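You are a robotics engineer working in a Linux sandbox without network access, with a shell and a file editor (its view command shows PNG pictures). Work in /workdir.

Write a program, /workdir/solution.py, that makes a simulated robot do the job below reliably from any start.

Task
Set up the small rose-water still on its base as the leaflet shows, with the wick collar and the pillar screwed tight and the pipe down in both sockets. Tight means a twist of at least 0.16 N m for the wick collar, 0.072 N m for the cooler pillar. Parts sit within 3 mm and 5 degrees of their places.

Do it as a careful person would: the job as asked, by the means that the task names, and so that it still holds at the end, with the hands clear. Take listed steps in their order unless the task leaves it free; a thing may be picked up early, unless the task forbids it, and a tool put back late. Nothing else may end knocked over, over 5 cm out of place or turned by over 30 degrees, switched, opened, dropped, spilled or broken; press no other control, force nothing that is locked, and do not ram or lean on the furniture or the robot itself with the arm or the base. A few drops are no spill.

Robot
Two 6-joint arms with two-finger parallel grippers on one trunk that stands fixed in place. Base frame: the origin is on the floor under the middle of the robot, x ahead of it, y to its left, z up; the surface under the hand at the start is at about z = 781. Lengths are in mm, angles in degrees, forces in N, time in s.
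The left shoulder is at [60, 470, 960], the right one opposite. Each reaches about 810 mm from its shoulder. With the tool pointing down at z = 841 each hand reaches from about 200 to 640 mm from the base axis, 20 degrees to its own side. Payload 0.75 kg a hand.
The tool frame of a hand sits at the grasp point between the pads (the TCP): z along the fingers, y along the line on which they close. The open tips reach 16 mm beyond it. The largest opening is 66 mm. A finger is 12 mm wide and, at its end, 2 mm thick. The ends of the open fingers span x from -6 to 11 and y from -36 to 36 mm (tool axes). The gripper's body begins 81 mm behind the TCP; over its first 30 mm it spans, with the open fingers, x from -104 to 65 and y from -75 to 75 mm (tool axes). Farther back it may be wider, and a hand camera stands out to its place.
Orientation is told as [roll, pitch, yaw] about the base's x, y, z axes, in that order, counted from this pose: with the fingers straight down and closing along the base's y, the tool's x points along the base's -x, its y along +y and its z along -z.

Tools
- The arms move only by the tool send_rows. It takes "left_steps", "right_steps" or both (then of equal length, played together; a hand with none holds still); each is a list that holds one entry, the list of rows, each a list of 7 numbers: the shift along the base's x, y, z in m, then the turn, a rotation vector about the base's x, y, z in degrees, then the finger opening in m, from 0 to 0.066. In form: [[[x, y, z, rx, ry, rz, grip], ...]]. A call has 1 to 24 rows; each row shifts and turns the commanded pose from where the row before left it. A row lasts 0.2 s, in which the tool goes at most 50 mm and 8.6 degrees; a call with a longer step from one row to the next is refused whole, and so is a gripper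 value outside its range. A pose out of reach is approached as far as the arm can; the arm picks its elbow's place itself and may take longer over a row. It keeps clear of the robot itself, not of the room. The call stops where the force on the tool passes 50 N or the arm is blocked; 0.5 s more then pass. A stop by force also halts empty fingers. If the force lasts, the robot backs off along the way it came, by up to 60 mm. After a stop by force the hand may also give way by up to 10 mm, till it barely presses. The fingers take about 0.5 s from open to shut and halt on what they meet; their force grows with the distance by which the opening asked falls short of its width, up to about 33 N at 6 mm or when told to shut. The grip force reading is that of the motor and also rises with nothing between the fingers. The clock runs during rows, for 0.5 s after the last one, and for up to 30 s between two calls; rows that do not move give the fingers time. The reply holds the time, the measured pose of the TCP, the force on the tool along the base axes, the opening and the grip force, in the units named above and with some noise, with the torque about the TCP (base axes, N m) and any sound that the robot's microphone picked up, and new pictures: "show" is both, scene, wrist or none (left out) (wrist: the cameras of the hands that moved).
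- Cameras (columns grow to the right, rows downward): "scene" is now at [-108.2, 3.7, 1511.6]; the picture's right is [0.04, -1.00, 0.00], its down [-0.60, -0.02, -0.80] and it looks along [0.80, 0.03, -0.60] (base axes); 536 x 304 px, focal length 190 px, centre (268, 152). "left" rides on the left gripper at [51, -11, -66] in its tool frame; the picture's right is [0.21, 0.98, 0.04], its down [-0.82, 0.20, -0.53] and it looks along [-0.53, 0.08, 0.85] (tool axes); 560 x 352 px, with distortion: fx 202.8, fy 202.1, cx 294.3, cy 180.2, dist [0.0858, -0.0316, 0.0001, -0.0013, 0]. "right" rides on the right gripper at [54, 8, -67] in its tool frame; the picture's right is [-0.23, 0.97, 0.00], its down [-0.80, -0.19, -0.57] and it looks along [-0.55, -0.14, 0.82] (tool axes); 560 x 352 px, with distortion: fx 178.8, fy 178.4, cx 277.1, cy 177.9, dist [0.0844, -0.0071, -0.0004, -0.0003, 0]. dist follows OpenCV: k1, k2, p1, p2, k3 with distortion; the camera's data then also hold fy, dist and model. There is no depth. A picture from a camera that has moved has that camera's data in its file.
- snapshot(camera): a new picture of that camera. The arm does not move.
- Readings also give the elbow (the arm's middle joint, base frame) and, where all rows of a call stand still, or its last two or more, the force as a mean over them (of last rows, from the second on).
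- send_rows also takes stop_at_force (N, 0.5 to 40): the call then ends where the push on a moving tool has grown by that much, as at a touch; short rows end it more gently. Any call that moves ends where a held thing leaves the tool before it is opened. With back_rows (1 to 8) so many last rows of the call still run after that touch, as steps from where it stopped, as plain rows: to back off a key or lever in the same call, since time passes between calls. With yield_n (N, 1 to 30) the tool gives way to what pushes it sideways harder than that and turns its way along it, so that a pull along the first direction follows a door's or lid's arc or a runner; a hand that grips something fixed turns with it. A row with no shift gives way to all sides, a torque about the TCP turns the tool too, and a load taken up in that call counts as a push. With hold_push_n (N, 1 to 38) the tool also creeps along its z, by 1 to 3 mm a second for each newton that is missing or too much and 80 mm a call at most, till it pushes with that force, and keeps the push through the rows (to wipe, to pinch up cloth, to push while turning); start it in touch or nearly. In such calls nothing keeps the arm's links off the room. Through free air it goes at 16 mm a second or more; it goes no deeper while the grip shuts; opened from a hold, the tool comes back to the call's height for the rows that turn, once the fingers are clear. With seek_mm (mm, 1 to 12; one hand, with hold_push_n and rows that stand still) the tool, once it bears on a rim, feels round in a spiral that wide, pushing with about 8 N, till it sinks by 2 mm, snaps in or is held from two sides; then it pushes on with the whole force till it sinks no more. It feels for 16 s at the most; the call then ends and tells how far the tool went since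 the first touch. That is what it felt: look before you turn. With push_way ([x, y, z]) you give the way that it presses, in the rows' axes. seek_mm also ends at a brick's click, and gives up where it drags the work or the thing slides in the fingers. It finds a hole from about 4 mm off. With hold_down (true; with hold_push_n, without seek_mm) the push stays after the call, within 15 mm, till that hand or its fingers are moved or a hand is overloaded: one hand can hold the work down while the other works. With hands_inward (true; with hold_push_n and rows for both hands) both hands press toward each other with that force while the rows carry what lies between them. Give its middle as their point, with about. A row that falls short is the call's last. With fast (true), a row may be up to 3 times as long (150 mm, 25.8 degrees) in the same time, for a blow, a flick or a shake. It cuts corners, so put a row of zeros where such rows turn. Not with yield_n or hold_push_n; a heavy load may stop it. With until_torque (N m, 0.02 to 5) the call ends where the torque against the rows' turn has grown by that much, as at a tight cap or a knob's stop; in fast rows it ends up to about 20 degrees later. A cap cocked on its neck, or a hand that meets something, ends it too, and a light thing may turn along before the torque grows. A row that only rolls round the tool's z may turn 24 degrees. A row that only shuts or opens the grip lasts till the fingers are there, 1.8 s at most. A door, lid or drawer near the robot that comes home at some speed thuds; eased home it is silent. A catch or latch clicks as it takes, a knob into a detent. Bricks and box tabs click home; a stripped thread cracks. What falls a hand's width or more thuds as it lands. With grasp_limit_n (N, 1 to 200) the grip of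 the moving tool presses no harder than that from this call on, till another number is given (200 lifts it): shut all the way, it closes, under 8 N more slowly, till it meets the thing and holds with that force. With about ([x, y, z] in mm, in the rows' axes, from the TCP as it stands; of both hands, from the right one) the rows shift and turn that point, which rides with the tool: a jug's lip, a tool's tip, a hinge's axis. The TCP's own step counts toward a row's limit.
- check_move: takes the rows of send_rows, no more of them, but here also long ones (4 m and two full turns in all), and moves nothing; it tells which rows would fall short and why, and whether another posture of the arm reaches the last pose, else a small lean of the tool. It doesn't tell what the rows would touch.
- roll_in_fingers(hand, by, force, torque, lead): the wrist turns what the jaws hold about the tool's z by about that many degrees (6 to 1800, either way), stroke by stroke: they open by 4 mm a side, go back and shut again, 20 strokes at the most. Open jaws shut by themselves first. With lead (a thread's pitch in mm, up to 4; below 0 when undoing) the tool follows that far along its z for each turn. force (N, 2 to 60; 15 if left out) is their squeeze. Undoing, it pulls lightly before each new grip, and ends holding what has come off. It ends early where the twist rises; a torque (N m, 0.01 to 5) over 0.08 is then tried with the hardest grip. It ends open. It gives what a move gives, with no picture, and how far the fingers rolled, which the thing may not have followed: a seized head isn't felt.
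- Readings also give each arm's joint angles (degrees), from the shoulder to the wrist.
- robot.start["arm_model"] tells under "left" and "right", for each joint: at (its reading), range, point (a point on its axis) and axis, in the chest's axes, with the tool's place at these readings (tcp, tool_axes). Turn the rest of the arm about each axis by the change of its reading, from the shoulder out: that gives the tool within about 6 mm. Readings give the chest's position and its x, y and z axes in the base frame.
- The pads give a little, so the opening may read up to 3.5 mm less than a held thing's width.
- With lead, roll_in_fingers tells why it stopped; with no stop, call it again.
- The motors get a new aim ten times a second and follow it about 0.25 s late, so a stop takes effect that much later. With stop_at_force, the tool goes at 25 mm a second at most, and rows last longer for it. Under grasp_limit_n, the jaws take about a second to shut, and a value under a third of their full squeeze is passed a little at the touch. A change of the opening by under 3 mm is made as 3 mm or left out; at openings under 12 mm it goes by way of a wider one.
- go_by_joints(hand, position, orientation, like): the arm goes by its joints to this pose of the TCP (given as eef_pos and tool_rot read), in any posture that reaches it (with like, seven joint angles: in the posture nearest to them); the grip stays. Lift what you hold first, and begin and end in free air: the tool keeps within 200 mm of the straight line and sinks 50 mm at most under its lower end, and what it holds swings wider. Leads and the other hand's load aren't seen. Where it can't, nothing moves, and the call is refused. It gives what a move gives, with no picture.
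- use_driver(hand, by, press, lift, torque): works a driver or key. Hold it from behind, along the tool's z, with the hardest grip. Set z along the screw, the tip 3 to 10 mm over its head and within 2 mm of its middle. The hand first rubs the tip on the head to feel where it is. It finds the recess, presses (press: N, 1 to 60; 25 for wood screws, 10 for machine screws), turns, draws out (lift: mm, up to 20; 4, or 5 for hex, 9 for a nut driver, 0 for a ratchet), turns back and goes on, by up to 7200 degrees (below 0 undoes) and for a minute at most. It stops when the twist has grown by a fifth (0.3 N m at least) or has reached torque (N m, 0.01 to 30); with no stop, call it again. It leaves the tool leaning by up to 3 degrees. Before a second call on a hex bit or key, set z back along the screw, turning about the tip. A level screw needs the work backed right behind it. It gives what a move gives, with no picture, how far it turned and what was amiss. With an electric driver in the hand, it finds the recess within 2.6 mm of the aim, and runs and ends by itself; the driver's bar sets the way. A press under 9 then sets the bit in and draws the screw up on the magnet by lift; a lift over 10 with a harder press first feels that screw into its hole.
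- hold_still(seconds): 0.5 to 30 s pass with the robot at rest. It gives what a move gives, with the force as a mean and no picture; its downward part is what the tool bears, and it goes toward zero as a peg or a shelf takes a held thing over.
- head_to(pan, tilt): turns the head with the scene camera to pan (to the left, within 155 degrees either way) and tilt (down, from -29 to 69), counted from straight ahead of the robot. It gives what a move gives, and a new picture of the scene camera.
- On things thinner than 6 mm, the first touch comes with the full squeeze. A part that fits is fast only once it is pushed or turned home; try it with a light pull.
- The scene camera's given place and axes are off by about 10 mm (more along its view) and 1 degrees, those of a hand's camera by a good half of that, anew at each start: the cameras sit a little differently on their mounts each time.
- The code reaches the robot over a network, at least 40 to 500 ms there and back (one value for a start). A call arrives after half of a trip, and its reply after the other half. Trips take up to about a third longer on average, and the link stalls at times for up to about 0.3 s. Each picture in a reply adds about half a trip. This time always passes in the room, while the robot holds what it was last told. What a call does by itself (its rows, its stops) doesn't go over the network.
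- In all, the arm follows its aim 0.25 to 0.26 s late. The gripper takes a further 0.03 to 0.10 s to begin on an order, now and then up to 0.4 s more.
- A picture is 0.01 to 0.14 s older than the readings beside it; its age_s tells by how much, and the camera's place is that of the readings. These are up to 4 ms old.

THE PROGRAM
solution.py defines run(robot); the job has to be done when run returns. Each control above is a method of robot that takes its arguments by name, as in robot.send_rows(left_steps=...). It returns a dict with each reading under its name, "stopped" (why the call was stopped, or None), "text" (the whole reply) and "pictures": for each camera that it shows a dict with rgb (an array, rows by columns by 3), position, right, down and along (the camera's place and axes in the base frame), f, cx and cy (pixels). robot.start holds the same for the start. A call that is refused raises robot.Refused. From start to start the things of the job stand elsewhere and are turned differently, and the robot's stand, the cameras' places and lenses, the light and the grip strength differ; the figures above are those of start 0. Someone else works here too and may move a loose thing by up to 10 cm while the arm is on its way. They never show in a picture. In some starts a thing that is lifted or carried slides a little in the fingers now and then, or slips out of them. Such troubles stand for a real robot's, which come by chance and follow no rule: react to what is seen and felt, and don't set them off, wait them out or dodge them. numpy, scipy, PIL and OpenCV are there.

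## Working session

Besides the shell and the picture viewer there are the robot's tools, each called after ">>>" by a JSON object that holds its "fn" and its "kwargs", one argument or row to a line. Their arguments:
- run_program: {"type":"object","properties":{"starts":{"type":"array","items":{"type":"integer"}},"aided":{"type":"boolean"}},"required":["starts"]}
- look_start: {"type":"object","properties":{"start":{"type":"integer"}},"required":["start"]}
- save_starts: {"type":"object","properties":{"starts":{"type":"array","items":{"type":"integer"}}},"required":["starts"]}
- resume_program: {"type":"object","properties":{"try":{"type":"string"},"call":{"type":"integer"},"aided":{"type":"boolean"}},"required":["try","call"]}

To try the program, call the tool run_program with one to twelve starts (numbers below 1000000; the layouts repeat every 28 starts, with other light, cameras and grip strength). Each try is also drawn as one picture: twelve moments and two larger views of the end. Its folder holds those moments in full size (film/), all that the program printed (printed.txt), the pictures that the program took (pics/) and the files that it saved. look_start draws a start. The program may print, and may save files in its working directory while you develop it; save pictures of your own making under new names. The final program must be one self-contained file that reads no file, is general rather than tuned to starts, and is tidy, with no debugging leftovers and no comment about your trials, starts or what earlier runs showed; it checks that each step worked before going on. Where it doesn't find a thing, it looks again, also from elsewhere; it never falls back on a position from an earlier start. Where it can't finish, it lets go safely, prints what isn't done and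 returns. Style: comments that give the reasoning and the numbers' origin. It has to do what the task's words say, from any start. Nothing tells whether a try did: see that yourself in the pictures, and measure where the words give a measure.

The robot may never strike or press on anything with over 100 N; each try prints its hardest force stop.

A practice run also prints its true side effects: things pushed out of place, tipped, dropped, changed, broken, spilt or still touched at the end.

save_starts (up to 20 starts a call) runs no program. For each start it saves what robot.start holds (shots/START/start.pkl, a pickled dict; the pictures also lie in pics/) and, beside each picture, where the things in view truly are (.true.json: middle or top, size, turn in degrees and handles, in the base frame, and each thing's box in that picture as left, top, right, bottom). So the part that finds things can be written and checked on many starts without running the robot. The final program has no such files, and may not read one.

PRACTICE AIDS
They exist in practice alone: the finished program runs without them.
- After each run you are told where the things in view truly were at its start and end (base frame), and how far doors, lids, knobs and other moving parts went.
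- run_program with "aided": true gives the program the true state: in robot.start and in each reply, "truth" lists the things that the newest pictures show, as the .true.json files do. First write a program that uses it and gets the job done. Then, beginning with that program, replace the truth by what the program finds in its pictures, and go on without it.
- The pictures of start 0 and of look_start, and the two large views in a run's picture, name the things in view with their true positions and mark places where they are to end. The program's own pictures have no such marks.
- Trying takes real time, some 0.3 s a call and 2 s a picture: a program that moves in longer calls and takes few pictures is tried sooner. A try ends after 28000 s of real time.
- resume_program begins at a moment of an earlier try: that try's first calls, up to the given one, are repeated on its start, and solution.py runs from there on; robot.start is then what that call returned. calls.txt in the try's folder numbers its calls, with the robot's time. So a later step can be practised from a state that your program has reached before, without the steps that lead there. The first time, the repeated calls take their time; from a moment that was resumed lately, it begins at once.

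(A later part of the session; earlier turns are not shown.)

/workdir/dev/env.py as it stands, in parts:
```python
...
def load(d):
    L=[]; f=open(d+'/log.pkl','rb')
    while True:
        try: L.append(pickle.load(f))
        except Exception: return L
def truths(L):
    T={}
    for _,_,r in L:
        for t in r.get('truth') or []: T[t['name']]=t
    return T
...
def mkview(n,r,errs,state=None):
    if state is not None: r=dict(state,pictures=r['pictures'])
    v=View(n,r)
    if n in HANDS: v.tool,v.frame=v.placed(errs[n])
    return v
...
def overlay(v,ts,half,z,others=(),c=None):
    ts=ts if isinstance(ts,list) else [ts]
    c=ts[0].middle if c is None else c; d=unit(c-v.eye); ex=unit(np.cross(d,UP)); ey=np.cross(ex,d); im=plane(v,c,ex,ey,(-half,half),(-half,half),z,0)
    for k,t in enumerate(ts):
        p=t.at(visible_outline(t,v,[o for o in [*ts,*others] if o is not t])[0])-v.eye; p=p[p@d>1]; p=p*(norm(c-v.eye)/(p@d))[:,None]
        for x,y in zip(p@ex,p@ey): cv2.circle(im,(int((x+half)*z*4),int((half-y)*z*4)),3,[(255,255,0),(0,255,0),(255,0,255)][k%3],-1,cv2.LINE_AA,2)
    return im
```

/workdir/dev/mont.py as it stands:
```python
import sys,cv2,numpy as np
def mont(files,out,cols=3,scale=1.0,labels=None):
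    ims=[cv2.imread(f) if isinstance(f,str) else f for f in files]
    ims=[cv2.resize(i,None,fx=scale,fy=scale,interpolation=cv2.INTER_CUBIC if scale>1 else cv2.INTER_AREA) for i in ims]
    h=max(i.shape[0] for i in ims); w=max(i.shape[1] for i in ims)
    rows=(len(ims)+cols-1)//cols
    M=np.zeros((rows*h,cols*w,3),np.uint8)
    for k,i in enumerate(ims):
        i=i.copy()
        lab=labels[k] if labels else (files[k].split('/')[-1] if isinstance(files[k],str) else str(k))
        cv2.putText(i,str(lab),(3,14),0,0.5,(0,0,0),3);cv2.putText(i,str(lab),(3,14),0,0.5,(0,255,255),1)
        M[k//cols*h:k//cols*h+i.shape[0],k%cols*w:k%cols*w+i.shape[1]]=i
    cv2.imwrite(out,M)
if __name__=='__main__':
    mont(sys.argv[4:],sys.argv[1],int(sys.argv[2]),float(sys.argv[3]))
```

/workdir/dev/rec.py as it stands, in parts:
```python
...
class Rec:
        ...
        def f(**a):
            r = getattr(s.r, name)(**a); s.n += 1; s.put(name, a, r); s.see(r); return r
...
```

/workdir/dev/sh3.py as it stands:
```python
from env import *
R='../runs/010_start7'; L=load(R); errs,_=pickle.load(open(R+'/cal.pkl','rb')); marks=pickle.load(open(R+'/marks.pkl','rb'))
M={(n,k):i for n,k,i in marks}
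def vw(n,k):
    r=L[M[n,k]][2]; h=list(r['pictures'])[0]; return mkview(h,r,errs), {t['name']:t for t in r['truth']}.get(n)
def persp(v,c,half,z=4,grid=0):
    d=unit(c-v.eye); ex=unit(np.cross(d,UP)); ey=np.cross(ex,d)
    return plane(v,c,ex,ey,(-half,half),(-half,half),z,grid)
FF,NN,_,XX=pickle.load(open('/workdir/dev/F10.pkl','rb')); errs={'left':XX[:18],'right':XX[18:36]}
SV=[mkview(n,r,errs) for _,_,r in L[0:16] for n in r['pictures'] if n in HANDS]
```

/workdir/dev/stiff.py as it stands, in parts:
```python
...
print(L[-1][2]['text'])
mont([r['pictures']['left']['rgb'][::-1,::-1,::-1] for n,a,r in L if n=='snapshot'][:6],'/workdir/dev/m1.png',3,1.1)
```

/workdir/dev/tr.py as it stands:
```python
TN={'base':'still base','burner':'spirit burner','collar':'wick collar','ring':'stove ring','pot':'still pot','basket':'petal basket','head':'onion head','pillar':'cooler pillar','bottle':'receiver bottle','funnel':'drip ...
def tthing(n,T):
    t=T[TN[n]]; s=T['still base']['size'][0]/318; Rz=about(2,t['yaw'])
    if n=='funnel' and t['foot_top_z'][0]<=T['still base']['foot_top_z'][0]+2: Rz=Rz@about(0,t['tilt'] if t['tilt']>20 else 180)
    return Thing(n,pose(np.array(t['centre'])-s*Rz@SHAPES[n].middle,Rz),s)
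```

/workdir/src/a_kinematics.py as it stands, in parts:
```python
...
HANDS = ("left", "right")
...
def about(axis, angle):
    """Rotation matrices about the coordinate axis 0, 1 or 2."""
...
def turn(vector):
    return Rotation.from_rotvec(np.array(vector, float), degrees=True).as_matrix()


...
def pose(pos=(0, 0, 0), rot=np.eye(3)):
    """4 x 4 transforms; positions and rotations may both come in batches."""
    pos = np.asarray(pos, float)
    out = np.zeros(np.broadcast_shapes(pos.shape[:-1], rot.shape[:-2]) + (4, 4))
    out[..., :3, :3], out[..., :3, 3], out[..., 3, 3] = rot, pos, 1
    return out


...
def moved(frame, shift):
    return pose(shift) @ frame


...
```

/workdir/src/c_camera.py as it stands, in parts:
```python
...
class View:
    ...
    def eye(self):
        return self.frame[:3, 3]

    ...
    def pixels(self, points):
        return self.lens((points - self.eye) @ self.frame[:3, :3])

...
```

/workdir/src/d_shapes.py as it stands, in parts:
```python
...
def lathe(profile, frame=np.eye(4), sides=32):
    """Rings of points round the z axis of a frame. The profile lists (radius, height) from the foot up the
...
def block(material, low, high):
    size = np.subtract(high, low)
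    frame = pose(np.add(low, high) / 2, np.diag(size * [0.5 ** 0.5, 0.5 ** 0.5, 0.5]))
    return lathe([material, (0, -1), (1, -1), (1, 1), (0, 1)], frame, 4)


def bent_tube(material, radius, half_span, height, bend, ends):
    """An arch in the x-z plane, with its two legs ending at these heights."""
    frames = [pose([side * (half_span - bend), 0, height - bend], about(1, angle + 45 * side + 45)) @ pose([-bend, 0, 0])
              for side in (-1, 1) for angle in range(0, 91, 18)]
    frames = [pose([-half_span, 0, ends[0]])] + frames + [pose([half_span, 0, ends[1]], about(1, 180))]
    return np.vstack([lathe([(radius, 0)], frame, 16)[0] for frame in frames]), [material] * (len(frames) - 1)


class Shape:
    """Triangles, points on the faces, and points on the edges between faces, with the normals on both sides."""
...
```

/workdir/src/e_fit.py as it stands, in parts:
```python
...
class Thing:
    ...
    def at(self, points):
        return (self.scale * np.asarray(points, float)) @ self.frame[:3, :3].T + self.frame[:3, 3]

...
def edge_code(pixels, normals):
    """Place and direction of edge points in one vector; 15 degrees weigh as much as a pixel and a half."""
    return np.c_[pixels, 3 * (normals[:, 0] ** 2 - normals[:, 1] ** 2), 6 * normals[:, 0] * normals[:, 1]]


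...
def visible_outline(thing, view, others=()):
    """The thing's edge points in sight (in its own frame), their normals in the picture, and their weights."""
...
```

```bash
cd /workdir; cat runs/012_start7/dbg.txt; tail -25 runs/012_start0/dbg.txt; tail -3 runs/012_start7/calls.txt
```

```text
== state boot call 14 t 42.9
burner left tilt 10.0 cost 0.17577009866545074
   refit burner [  0.64 530.97] [-0.2   0.06 -0.16  0.   -0.    0.  ]
   refit burner [  0.67 566.91] [ 0.23 -0.   -0.04  0.   -0.   -0.  ]
   approach 18 [-0.5  -0.04 -0.32  0.37  0.08 -0.04]
   approach 5 [ 0.45  0.77  0.5   0.17  0.23 -0.05]
   approach 0 [ 0.64  0.02 -0.89  0.17  0.36  0.07]
   grip 50.0 50.78616148953571 29.5 [ 0.87  0.53 -1.09  0.17  0.32  0.27]
   inhand burner [  0.63 528.65] [-0.86  0.07  0.6  -0.31 -0.94  0.01]
  TRUE burner [384.0, 234.0, 850.0] yaw -12.0 tilt 0 foot 832.0 est-true [1.8 0.5 0.6]
STOP stopped in row 9 (left hand): the held thing left the tool; the commanded pose is now the measured one
STOP stopped in row 3 (right hand): the force on the tool passed its limit at 54 N (the readings are from after the stop); the commanded pose is now the measured one
   approach 5 [ 1.36  1.03 10.13  0.11 -0.33  0.02]
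STOP stopped in row 4 (right hand): the force on the tool passed its limit at 64 N (the readings are from after the stop); the commanded pose is now the measured one
   approach 0 [ 4.1   1.21 14.67  0.02 -1.34  0.03]
   grip 5.8 29.409433962695278 33.1 [ 4.87  0.87 15.94  0.14 -1.47  0.31]
   inhand collar [  0.25 199.98] [ 0.67  0.1   0.47  0.01  0.12 -0.  ]
  TRUE collar [325.0, -452.0, 851.0] yaw -4.0 tilt 1 foot 838.0 est-true [-9.9  6.3 -0.2]
   refit burner [  0.7  417.82] [ 1.62  0.52 -0.17  0.    0.    0.  ]
   inhand collar [  0.21 203.65] [ 0.01  0.06  0.05 -0.07 -0.13  0.01]
   refit burner [  0.68 322.32] [-0.21 -0.04 -0.19  0.   -0.    0.  ]
  TRUE collar [545.0, -60.0, 863.0] yaw 91.0 tilt 1 foot 849.0 est-true [-14.2  -4.1  -0.5]
  TRUE burner [535.0, -62.0, 812.0] yaw -173.0 tilt 0 foot 793.0 est-true [-5.6 -1.4  2.5]
   above 7 [-0.18  0.22  6.34] 0.8
   above 5 [-0.34  0.73  5.93] 0.7
   above 3.5 [-1.18  0.12  1.39] 0.9
   above 2.5 [-1.22 -0.22  0.39] 0.9
   above 2 [-0.74  0.52  2.26] 0.9
   above 2 [0.41 1.89 3.68] 0.8
   above 2 [0.76 1.27 4.18] 0.8
   down [-1.61 -1.54  8.37] [6.8, 5.7, -0.7]
   down [-1.51 -1.34  7.38] [-1.9, -1.9, 4.9]
   down [-1.17 -1.12  7.37] [-1.2, -1.1, 5.9]
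  TRUE collar [543.0, -60.0, 844.0] yaw 93.0 tilt 2 foot 830.0 est-true [-14.7  -4.7  -0.3]
  TRUE burner [535.0, -61.0, 812.0] yaw -173.0 tilt 0 foot 793.0 est-true [-5.6 -2.4  2.5]
== state collar on call 69 t 122.9
23 59.7 s send_rows
24 60.1 s snapshot
25 63.2 s send_rows
```

```bash
cd /workdir; head -36 runs/012_start0/dbg.txt | cut -c1-120; cd dev; cat > pics.py <<'E'
import sys,glob
from mont import *
fs=[]
for a in sys.argv[2:]:
    r,k=a.split(':'); r=sorted(glob.glob(f'/workdir/runs/{r.replace("s","*_start")}'))[-1]
    for p in k.split(','):
        if p[0]=='f': fs+=sorted(glob.glob(f'{r}/film/{int(p[1:]):02d}_*.png'))
        else:
            lo,hi=(p.split('-')*2)[:2]; fs+=[f for f in sorted(glob.glob(f'{r}/pics/*.png')) if int(lo)<=int(f.split('/')[-1].split('_')[0])<=int(hi)]
ims=[cv2.imread(f) for f in fs]; ims=[i[::-1,::-1] if f.endswith(('left.png','right.png')) else cv2.resize(i,None,fx=352/i.shape[0],fy=352/i.shape[0]) for i,f in zip(ims,fs)]
lab=[f.split('/')[-3].split('_')[1][5:]+':'+f.split('/')[-1][:-4] for f in fs]
if sys.argv[1]=='c': mont([i[130:330,170:390] for i in ims],'/workdir/dev/m1.png',min(4,len(ims)),1.8,lab)
else: mont(ims,'/workdir/dev/m1.png',min(3,len(ims)),float(sys.argv[1]),lab)
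E
python3 pics.py 0.9 012s7:24,f10,f11 012s0:44-50
```

```text
== state boot call 14 t 41.2
burner left tilt 40.0 cost 3.802456759137051
   refit burner [  0.72 534.49] [ 0.04  0.48 -1.18 -0.    0.    0.  ]
   refit burner [  0.74 521.85] [ 0.18  0.07  0.01 -0.    0.    0.  ]
   approach 18 [ 0.21  0.45  0.49 -0.1   0.3   0.25]
   approach 5 [ 0.93  0.21  0.03 -0.15  0.31  0.27]
   approach 0 [ 0.06 -0.1  -0.35 -0.22  0.3   0.19]
   grip 50.2 51.41509230480396 32.8 [ 0.65  0.06 -0.72 -0.03  0.18  0.06]
   inhand burner [  0.69 407.87] [-0.53  0.18 -0.34 -0.02 -0.48 -0.02]
  TRUE burner [462.0, 141.0, 855.0] yaw -94.0 tilt 0 foot 836.0 est-true [-5.2 -0.5  2.5]
   refit base [   0.54 1403.63] [-1.48 -0.97  0.7  -0.    0.   -0.03]
   inhand burner [  0.64 407.37] [ 0.3   0.02 -0.1  -0.04  0.45  0.06]
   refit base [   0.43 1393.1 ] [-0.26 -0.73 -0.09 -0.   -0.   -0.87]
  TRUE burner [533.0, -59.0, 828.0] yaw -173.0 tilt 1 foot 809.0 est-true [-6.5 -2.6  3.4]
  TRUE base [553.0, -134.0, 798.0] yaw -75.0 tilt 0 foot 781.0 est-true [-7.1 -3.4  0.9]
   above 7 [-0.33  0.74  6.44] 0.4
   above 5 [ 0.1  -1.55  4.77] 0.1
   above 3.5 [ 0.69 -0.27  2.45] 0.1
   above 2.5 [ 0.36 -0.07  4.03] 0.1
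   down [ 0.31  0.94 10.68] [-0.5, 1.4, 2.1]
   down [-0.09  0.24  7.26] [-0.2, 0.2, 3.5]
   down [ 0.32 -0.07  5.97] [2.6, -2.3, 4.4]
   down [ 0.65 -0.5   3.9 ] [6.8, -9.0, 8.1]
   down [ 0.42 -0.44  3.9 ] [-11.3, 12.6, 5.2]
  TRUE burner [535.0, -62.0, 812.0] yaw -173.0 tilt 0 foot 793.0 est-true [-6.1 -2.8  2.9]
   refit burner [  0.72 456.31] [-0.59  0.49 -0.4  -0.   -0.   -0.  ]
  TRUE burner [535.0, -62.0, 812.0] yaw -173.0 tilt 0 foot 793.0 est-true [-7.  -1.9  2.8]
  TRUE base [553.0, -134.0, 798.0] yaw -75.0 tilt 0 foot 781.0 est-true [-7.1 -3.4  0.9]
== state burner call 42 t 80.6
collar right tilt 15.0 cost 2.869185674422459
   refit collar [  0.15 278.71] [ 1.02 -0.17  0.02  0.    0.   -0.  ]
   refit collar [  0.09 318.93] [-0.1  -0.01 -0.01  0.   -0.    0.  ]
   approach 18 [ 0.32  0.25  0.27  0.33  0.25 -0.31]
STOP stopped in row 3 (right hand): the force on the tool passed its limit at 54 N (the readings are from after the stop
   approach 5 [ 1.36  1.03 10.13  0.11 -0.33  0.02]
STOP stopped in row 4 (right hand): the force on the tool passed its limit at 64 N (the readings are from after the stop
```

View /workdir/dev/m1.png

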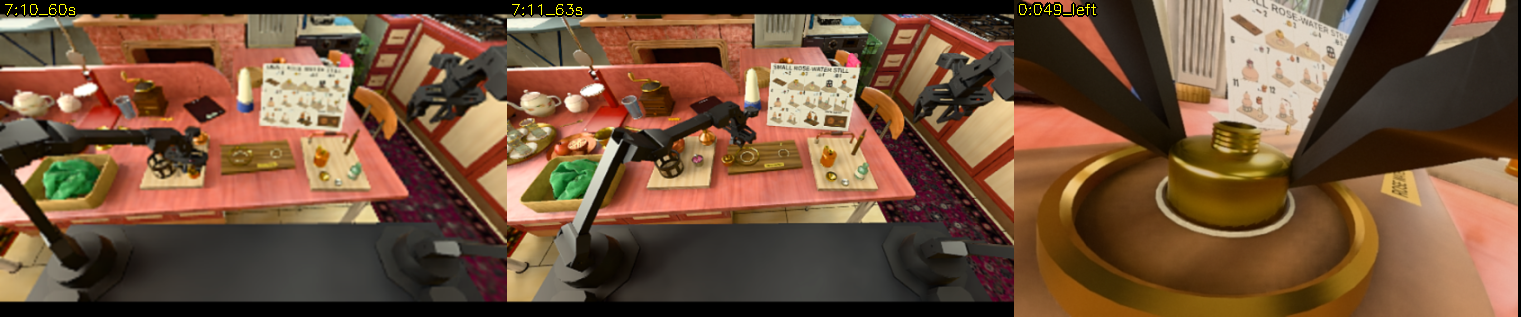

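```bash
cd /workdir/dev; cat > pics.py <<'E'
from env import *
ims=[];lab=[]
for a in sys.argv[2:]:
    r0,k=a.split(':'); r=sorted(glob.glob(f'/workdir/runs/{r0.replace("s","*_start")}'))[-1]; L=load(r)
    for p in k.split(','):
        if p[0]=='f':
            i=cv2.imread(glob.glob(f'{r}/film/{int(p[1:]):02d}_*.png')[0]); ims.append(cv2.resize(i,None,fx=352/i.shape[0],fy=352/i.shape[0])); lab.append(r0+':'+p)
        else:
            lo,hi=map(int,(p.split('-')*2)[:2])
            for i in range(lo,min(hi+1,len(L))):
                for n,pc in L[i][2].get('pictures',{}).items():
                    im=np.asarray(pc['rgb'],np.uint8)[...,::-1]; ims.append(np.ascontiguousarray(im if n=='scene' else im[::-1,::-1])); lab.append(f'{r0}:{i}{n[0]}')
if sys.argv[1]=='c': mont([i[130:330,170:390] for i in ims],'/workdir/dev/m1.png',min(4,len(ims)),1.8,lab)
else: mont(ims,'/workdir/dev/m1.png',min(3,len(ims)),float(sys.argv[1]),lab)
E
python3 - <<'E'
from env import *
L=load('../runs/012_start7'); print(L[25][2]['text'][:900]); print(np.array(L[25][1]['left_steps'][0])*[1e3,1e3,1e3,1,1,1,1e3])
E
python3 pics.py c 012s7:18-24 012s0:24-29
```

```text
time_s: 63.2
left_eef_pos: [500.1, 76.8, 876.9]
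left_tool_rot: [3.1, -8.2, -41.1]
left_contact_force: [0.6, -1.0, -0.5]
left_ft_torque: [-0.2, -0.15, -0.02]
left_finger_gap: 0.0
left_grip_force: 23.6
left_joint angles: [42.9, 48.6, 0.0, 48.9, -3.5, 74.4, 2.7]
left_elbow: [254.0, 290.0, 1114.0]
right_eef_pos: [352.0, -469.9, 1127.1]
right_tool_rot: [-0.1, -16.3, 0.2]
right_contact_force: [0.8, -0.8, 2.3]
right_ft_torque: [0.02, 0.16, 0.02]
right_finger_gap: 65.9
right_grip_force: 0.0
right_joint angles: [0.1, -22.2, 0.0, 101.0, -0.1, 85.0, -0.1]
right_elbow: [1.9, -470.0, 1260.0]
left joints allow a turn about the tool's z of: [170.0, -170.0]
chest position: [0.2, 0.2, 959.9]
chest axes: [[1.0, 0.0, 0.0], [0.0, 1.0, 0.0], [0.0, 0.0, 1.0]]
head pan, tilt: [0.0, 47.9]
stopped in row 9 (left hand): the held thing left the tool; the commanded pose is now the measured one
[[  3.04  -6.04 -13.12   1.4    1.59  -1.06   0.  ]
 [ 12.44 -13.37   3.02   0.18   0.02  -1.72   0.  ]
 [ 18.18 -20.54   4.08   0.25   0.06  -2.75   0.  ]
 [ 17.49 -21.19   3.47   0.22   0.1   -2.99   0.  ]
 [ 16.64 -21.9    2.72   0.19   0.14  -3.3    0.  ]
 [ 15.55 -22.77   1.78   0.15   0.18  -3.74   0.  ]
 [ 13.96 -23.73   0.5    0.1    0.23  -4.36   0.  ]
 [ 11.03 -23.79  -1.28   0.04   0.26  -5.11   0.  ]
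 [  4.49 -13.68  -1.85  -0.02   0.17  -3.46   0.  ]
 [  1.41  -6.11  -1.19  -0.02   0.08  -1.73   0.  ]
 [  0.     0.     0.     0.     0.     0.     0.  ]]
```

View /workdir/dev/m1.png

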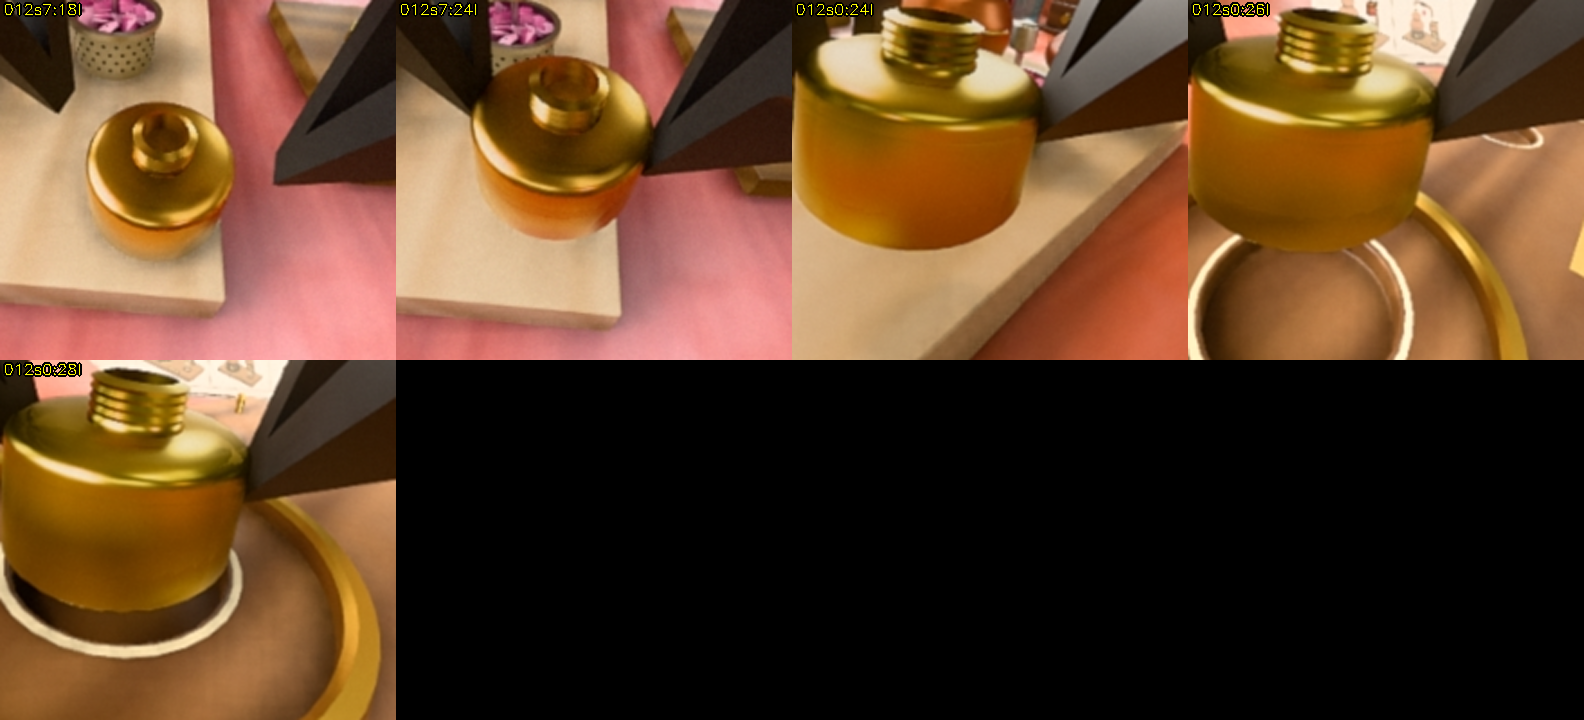

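```bash
cd /workdir/dev; cat > fit2.py <<'E'
from env import *
def shapefit(name,build,x0,groups,sd=1.5,iters=12):
    # groups: (thing, views, spread, others_per_view)
    keys=list(x0); x=np.array([x0[k] for k in keys],float); xs=x.copy(); nk=len(x); N=nk+7*len(groups); tot=np.zeros(N)
    for it in range(iters):
        sh=build(**dict(zip(keys,x))); dS=[]
        for e in np.eye(nk):
            for eps in (1e-4,-1e-4):
                s2=build(**dict(zip(keys,x+eps*e))).edge
                if s2.shape==sh.edge.shape: dS.append((s2-sh.edge)/eps); break
            else: dS.append(0*sh.edge)
        dS=np.array(dS); kd=cKDTree(sh.edge); H=np.zeros((N,N)); b=np.zeros(N); sig=max(.55,2.5*.75**it); mm=ll=0
        for gi,(t,views,sp,oth) in enumerate(groups):
            t.shape=sh
            for k,v in enumerate(views):
                loc,nu,w=visible_outline(t,v,oth[k] if oth else ())
                if len(loc)<5: continue
                idx=kd.query(loc)[1]; p=t.at(loc); u=v.pixels(p); tree,st=v.edges; d,i=tree.query(edge_code(u,nu)); r=((tree.data[i,:2]-u)*nu).sum(1); mm+=w@(d<1); ll+=w.sum(); w=w*np.minimum(st[i]/12,1)/(1+(d/sig/1.5)**2)**2/sig**2*.1
                g=np.stack([((v.pixels(p+.1*e)-u)*nu).sum(1)/.1 for e in np.eye(3)],1); J=np.zeros((len(p),N)); lv=p-t.frame[:3,3]
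                J[:,nk+7*gi:nk+7*gi+7]=np.c_[g,np.radians(np.cross(lv,g)),(lv*g).sum(1)/100]; J[:,:nk]=np.einsum('kni,ni->nk',dS[:,idx],g@t.frame[:3,:3])*(it>1)
                H+=J.T@(J*w[:,None]); b+=J.T@(w*r)
        pr=np.maximum(np.r_[np.full(nk,sd),np.concatenate([g[2] for g in groups])],1e-3)**-2.; dx=np.linalg.solve(H+np.diag(pr),b-pr*tot); tot+=dx; x+=dx[:nk]
        for gi,g in enumerate(groups):
            d=dx[nk+7*gi:][:7]; t=g[0]; t.frame=pose(t.frame[:3,3]+d[:3],turn(d[3:6])@t.frame[:3,:3]); t.scale*=1+d[6]/100
    print(name,round(mm/ll,3),{k:float(round(v,1)) for k,v in zip(keys,x)}); print(tot[nk:].reshape(-1,7).round(1))
def run_views(R):
    L=load(R); errs,fr=pickle.load(open(R+'/cal.pkl','rb')); out={}; st=None
    for i,(_,_,r) in enumerate(L):
        if 'left_eef_pos' in r: st=r
        for n in r.get('pictures',{}):
            if n in HANDS: out[i,n[0]]=mkview(n,r,errs,st)
    return L,out
E
python3 - <<'E'
from fit2 import *
import sh3
def base(L,W,bx,by,cx,cy,sx,sy,sr,sh,ro,rh,rt,ri,rl,wo,wi,wz,vo,vi,l0,l1,l2,l3,top):
    return Shape(block("walnut", (-L, -W, 0), (L, W, top)),block("label", (l0, l1, top), (l2, l3, top + 0.4)),
        lathe(["brass", (ro, 0), (ro, rh), (rt, rh),(ri,rl), (ri, 0)], pose([bx,by, top])),
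        lathe(["white", (wo, wz), (wi, wz)], pose([bx,by, top])),lathe(["white", (vo, wz), (vi, wz)], pose([cx,cy, top])),
        lathe(["brass", (sr, 0), (sr, sh), (0, sh)], pose([sx,sy, top]), 12))
x0=dict(L=158.6,W=81.7,bx=-73,by=0,cx=90,cy=0,sx=90,sy=56,sr=3,sh=12.4,ro=56,rh=7.2,rt=53,ri=50.4,rl=3.5,wo=30,wi=26.7,wz=.6,vo=24.7,vi=21.4,l0=-3.5,l1=-69,l2=79.1,l3=-51,top=20.05)
L0,V0=run_views('../runs/012_start0'); T0=truths(L0[:14]); T7=truths(sh3.L[:17])
b7=tthing('base',T7); b0=tthing('base',T0); b0.frame=moved(b0.frame,[-5,-1,1]); b0c=tthing('base',T0); b0c.frame=moved(b0c.frame,[-6.5,-2.5,2])
def held(i,T): t=tthing('burner',truths(L0[:i+1])); t.frame=moved(t.frame,[-6.3,-2.6,3]); return t
ii=[k[0] for k in V0 if k[1]=='l' and k[0]>25]; print(ii)
G=[(b7,sh3.SV+[sh3.vw(n,'lifted')[0] for n in('cooler drum','onion head','drip funnel')],[3,3,3,.3,.3,1,.2],None),(b0,[v for k,v in V0.items() if k[0]<13],[3,3,3,.3,.3,1,.2],None),
   (b0c,[V0[i,'l'] for i in ii],[3,3,3,.3,.3,1,.2],[[held(i,T0)] for i in ii])]
shapefit('base',base,x0,G)
ims=[overlay(V0[ii[-1],'l'],b0c,70,3,[held(ii[-1],T0)],c=b0c.at([-73,0,20])),overlay(sh3.vw('cooler drum','lifted')[0],b7,60,3.5,c=b7.at([70,0,20])),overlay(sh3.SV[3],b7,60,3.5,c=b7.at([70,20,20]))]
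def burner(r,h,r2,h2,rn,h3,top,ri): return Shape(lathe(["brass",(0,0),(r,0),(r,h),(r2,h2),(rn,h3),(rn,top),(ri,top),(ri,27),(0,27)]))
G=[(held(ii[-1],T0),[V0[i,'l'] for i in ii[-2:]],[2,2,2,0,0,0,.2],None),(held(26,T0),[V0[26,'l']],[2,2,2,1,1,0,.2],None),(tthing('burner',T7),[sh3.vw('spirit burner',k)[0] for k in('hover','open')]+sh3.SV,[2,2,2,0,0,0,.2],None)]
shapefit('burner',burner,dict(r=24.9,h=22.1,r2=22,h2=24.3,rn=9.8,h3=26.3,top=36.4,ri=7),G)
ims+=[overlay(G[1][1][0],G[1][0],35,6),overlay(G[2][1][0],G[2][0],35,6)]
def pipe(r,hs,bend,s0,s1,sr): return Shape(bent_tube("copper",r,hs,74,bend,(44,17)),lathe(["leather", (r,s0), (sr, s0), (sr, s1), (r, s1)], pose([0, 0, 74], about(1, 90)), 20))
G=[(tthing('pipe',T7),[sh3.vw('swan neck pipe',k)[0] for k in('hover','open')]+[v for v in sh3.SV if v.name=='right'],[3,3,3,1,1,1,.2],None)]
shapefit('pipe',pipe,dict(r=4.6,hs=81.5,bend=24,s0=-25.1,s1=25.1,sr=8.6),G); ims.append(overlay(sh3.SV[16],G[0][0],95,2.2))
mont(ims,'m1.png',3,1)
E
```

```text
[26, 28, 38, 42]
base 0.617 {'L': 159.0, 'W': 81.5, 'bx': -72.1, 'by': -0.2, 'cx': 91.7, 'cy': 0.6, 'sx': 90.9, 'sy': 56.5, 'sr': 2.6, 'sh': 12.6, 'ro': 54.1, 'rh': 8.2, 'rt': 54.0, 'ri': 50.1, 'rl': -0.7, 'wo': 29.1, 'wi': 26.3, 'wz': 0.7, 'vo': 25.2, 'vi': 20.7, 'l0': -1.9, 'l1': -70.1, 'l2': 80.2, 'l3': -52.4, 'top': 15.8}
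[[ 1.2  1.2  3.4 -0.2  0.1 -0.4 -0. ]
 [-1.3 -0.6  4.5 -0.2  0.1 -0.8  0.1]
 [-0.9  0.7  3.9 -0.1 -0.1 -0.9  0. ]]
burner 0.363 {'r': 25.0, 'h': 22.2, 'r2': 22.8, 'h2': 24.8, 'rn': 9.9, 'h3': 25.7, 'top': 35.0, 'ri': 7.5}
[[-0.6  0.3  1.   0.   0.   0.  -0. ]
 [-1.1  0.2  0.8  0.4  0.6 -0.   0. ]
 [ 1.2 -0.2  2.6  0.  -0.   0.   0. ]]
pipe 0.613 {'r': 4.7, 'hs': 81.9, 'bend': 22.3, 's0': -24.8, 's1': 23.8, 'sr': 8.8}
[[ 2.8  0.6  0.6  0.1 -0.   0.4  0. ]]
```

View /workdir/dev/m1.png

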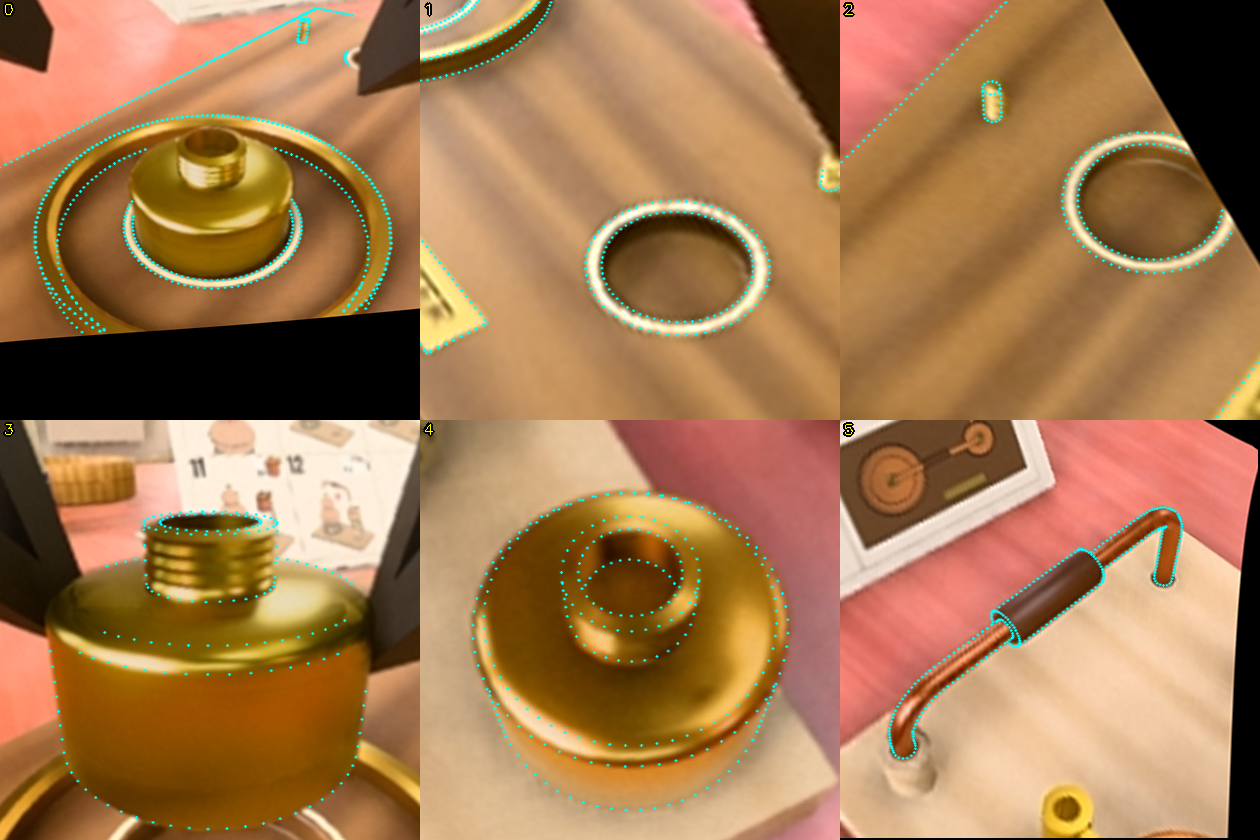

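```bash
cd /workdir; ls -la src dev | head -80; wc -l src/*.py
```

```text
dev:
total 2664
drwxr-xr-x 3 agent agent    4096 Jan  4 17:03 .
drwxr-xr-x 8 agent agent    4096 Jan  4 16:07 ..
-rw-r--r-- 1 agent agent   40438 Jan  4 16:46 F10.pkl
drwxr-xr-x 2 agent agent    4096 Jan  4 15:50 __pycache__
-rw-r--r-- 1 agent agent     295 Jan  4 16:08 build.py
-rw-r--r-- 1 agent agent     340 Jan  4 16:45 cal2.py
-rw-r--r-- 1 agent agent    1253 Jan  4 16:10 calcheck.py
-rw-r--r-- 1 agent agent    1191 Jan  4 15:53 cam0.py
-rw-r--r-- 1 agent agent    2811 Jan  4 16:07 design.py
-rw-r--r-- 1 agent agent    1849 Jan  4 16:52 env.py
-rw-r--r-- 1 agent agent    1626 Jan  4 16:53 feas.py
-rw-r--r-- 1 agent agent    2196 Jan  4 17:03 fit2.py
-rw-r--r-- 1 agent agent    3140 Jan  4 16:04 fitkin.py
-rw-r--r-- 1 agent agent    5624 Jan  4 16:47 fitshape.py
-rw-r--r-- 1 agent agent    2699 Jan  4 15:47 kin0.py
-rw-r--r-- 1 agent agent    2014 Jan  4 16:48 lag.py
-rw-r--r-- 1 agent agent 1131158 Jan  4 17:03 m1.png
-rw-r--r-- 1 agent agent 1394662 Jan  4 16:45 m2.png
-rw-r--r-- 1 agent agent     859 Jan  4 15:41 mont.py
-rw-r--r-- 1 agent agent     898 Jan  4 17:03 pics.py
-rw-r--r-- 1 agent agent     737 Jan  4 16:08 rec.py
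-rw-r--r-- 1 agent agent    5099 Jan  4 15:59 sfm0.py
-rw-r--r-- 1 agent agent     635 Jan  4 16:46 sh3.py
-rw-r--r-- 1 agent agent     893 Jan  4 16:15 stiff.py
-rw-r--r-- 1 agent agent    1112 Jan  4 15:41 tab.py
-rw-r--r-- 1 agent agent   26736 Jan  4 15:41 tab.txt
-rw-r--r-- 1 agent agent     567 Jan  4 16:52 tr.py
-rw-r--r-- 1 agent agent     386 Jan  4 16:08 x1.py
-rw-r--r-- 1 agent agent    3587 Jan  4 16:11 x2.py
-rw-r--r-- 1 agent agent    3756 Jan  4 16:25 x3.py
-rw-r--r-- 1 agent agent     731 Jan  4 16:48 x4.py
-rw-r--r-- 1 agent agent     206 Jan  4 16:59 x5.py
-rw-r--r-- 1 agent agent    3778 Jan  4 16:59 xl.py

src:
total 76
drwxr-xr-x 2 agent agent  4096 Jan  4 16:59 .
drwxr-xr-x 8 agent agent  4096 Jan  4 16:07 ..
-rw-r--r-- 1 agent agent  5469 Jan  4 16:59 a_kinematics.py
-rw-r--r-- 1 agent agent  8265 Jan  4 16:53 b_rig.py
-rw-r--r-- 1 agent agent 11192 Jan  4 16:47 c_camera.py
-rw-r--r-- 1 agent agent  7986 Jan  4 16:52 d_shapes.py
-rw-r--r-- 1 agent agent  5454 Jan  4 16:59 e_fit.py
-rw-r--r-- 1 agent agent  5531 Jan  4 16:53 f_room.py
-rw-r--r-- 1 agent agent  4571 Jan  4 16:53 g_plan.py
-rw-r--r-- 1 agent agent  3507 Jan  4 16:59 h_handling.py
  152 src/a_kinematics.py
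  169 src/b_rig.py
  208 src/c_camera.py
  119 src/d_shapes.py
   96 src/e_fit.py
  100 src/f_room.py
   84 src/g_plan.py
   83 src/h_handling.py
 1011 total
```

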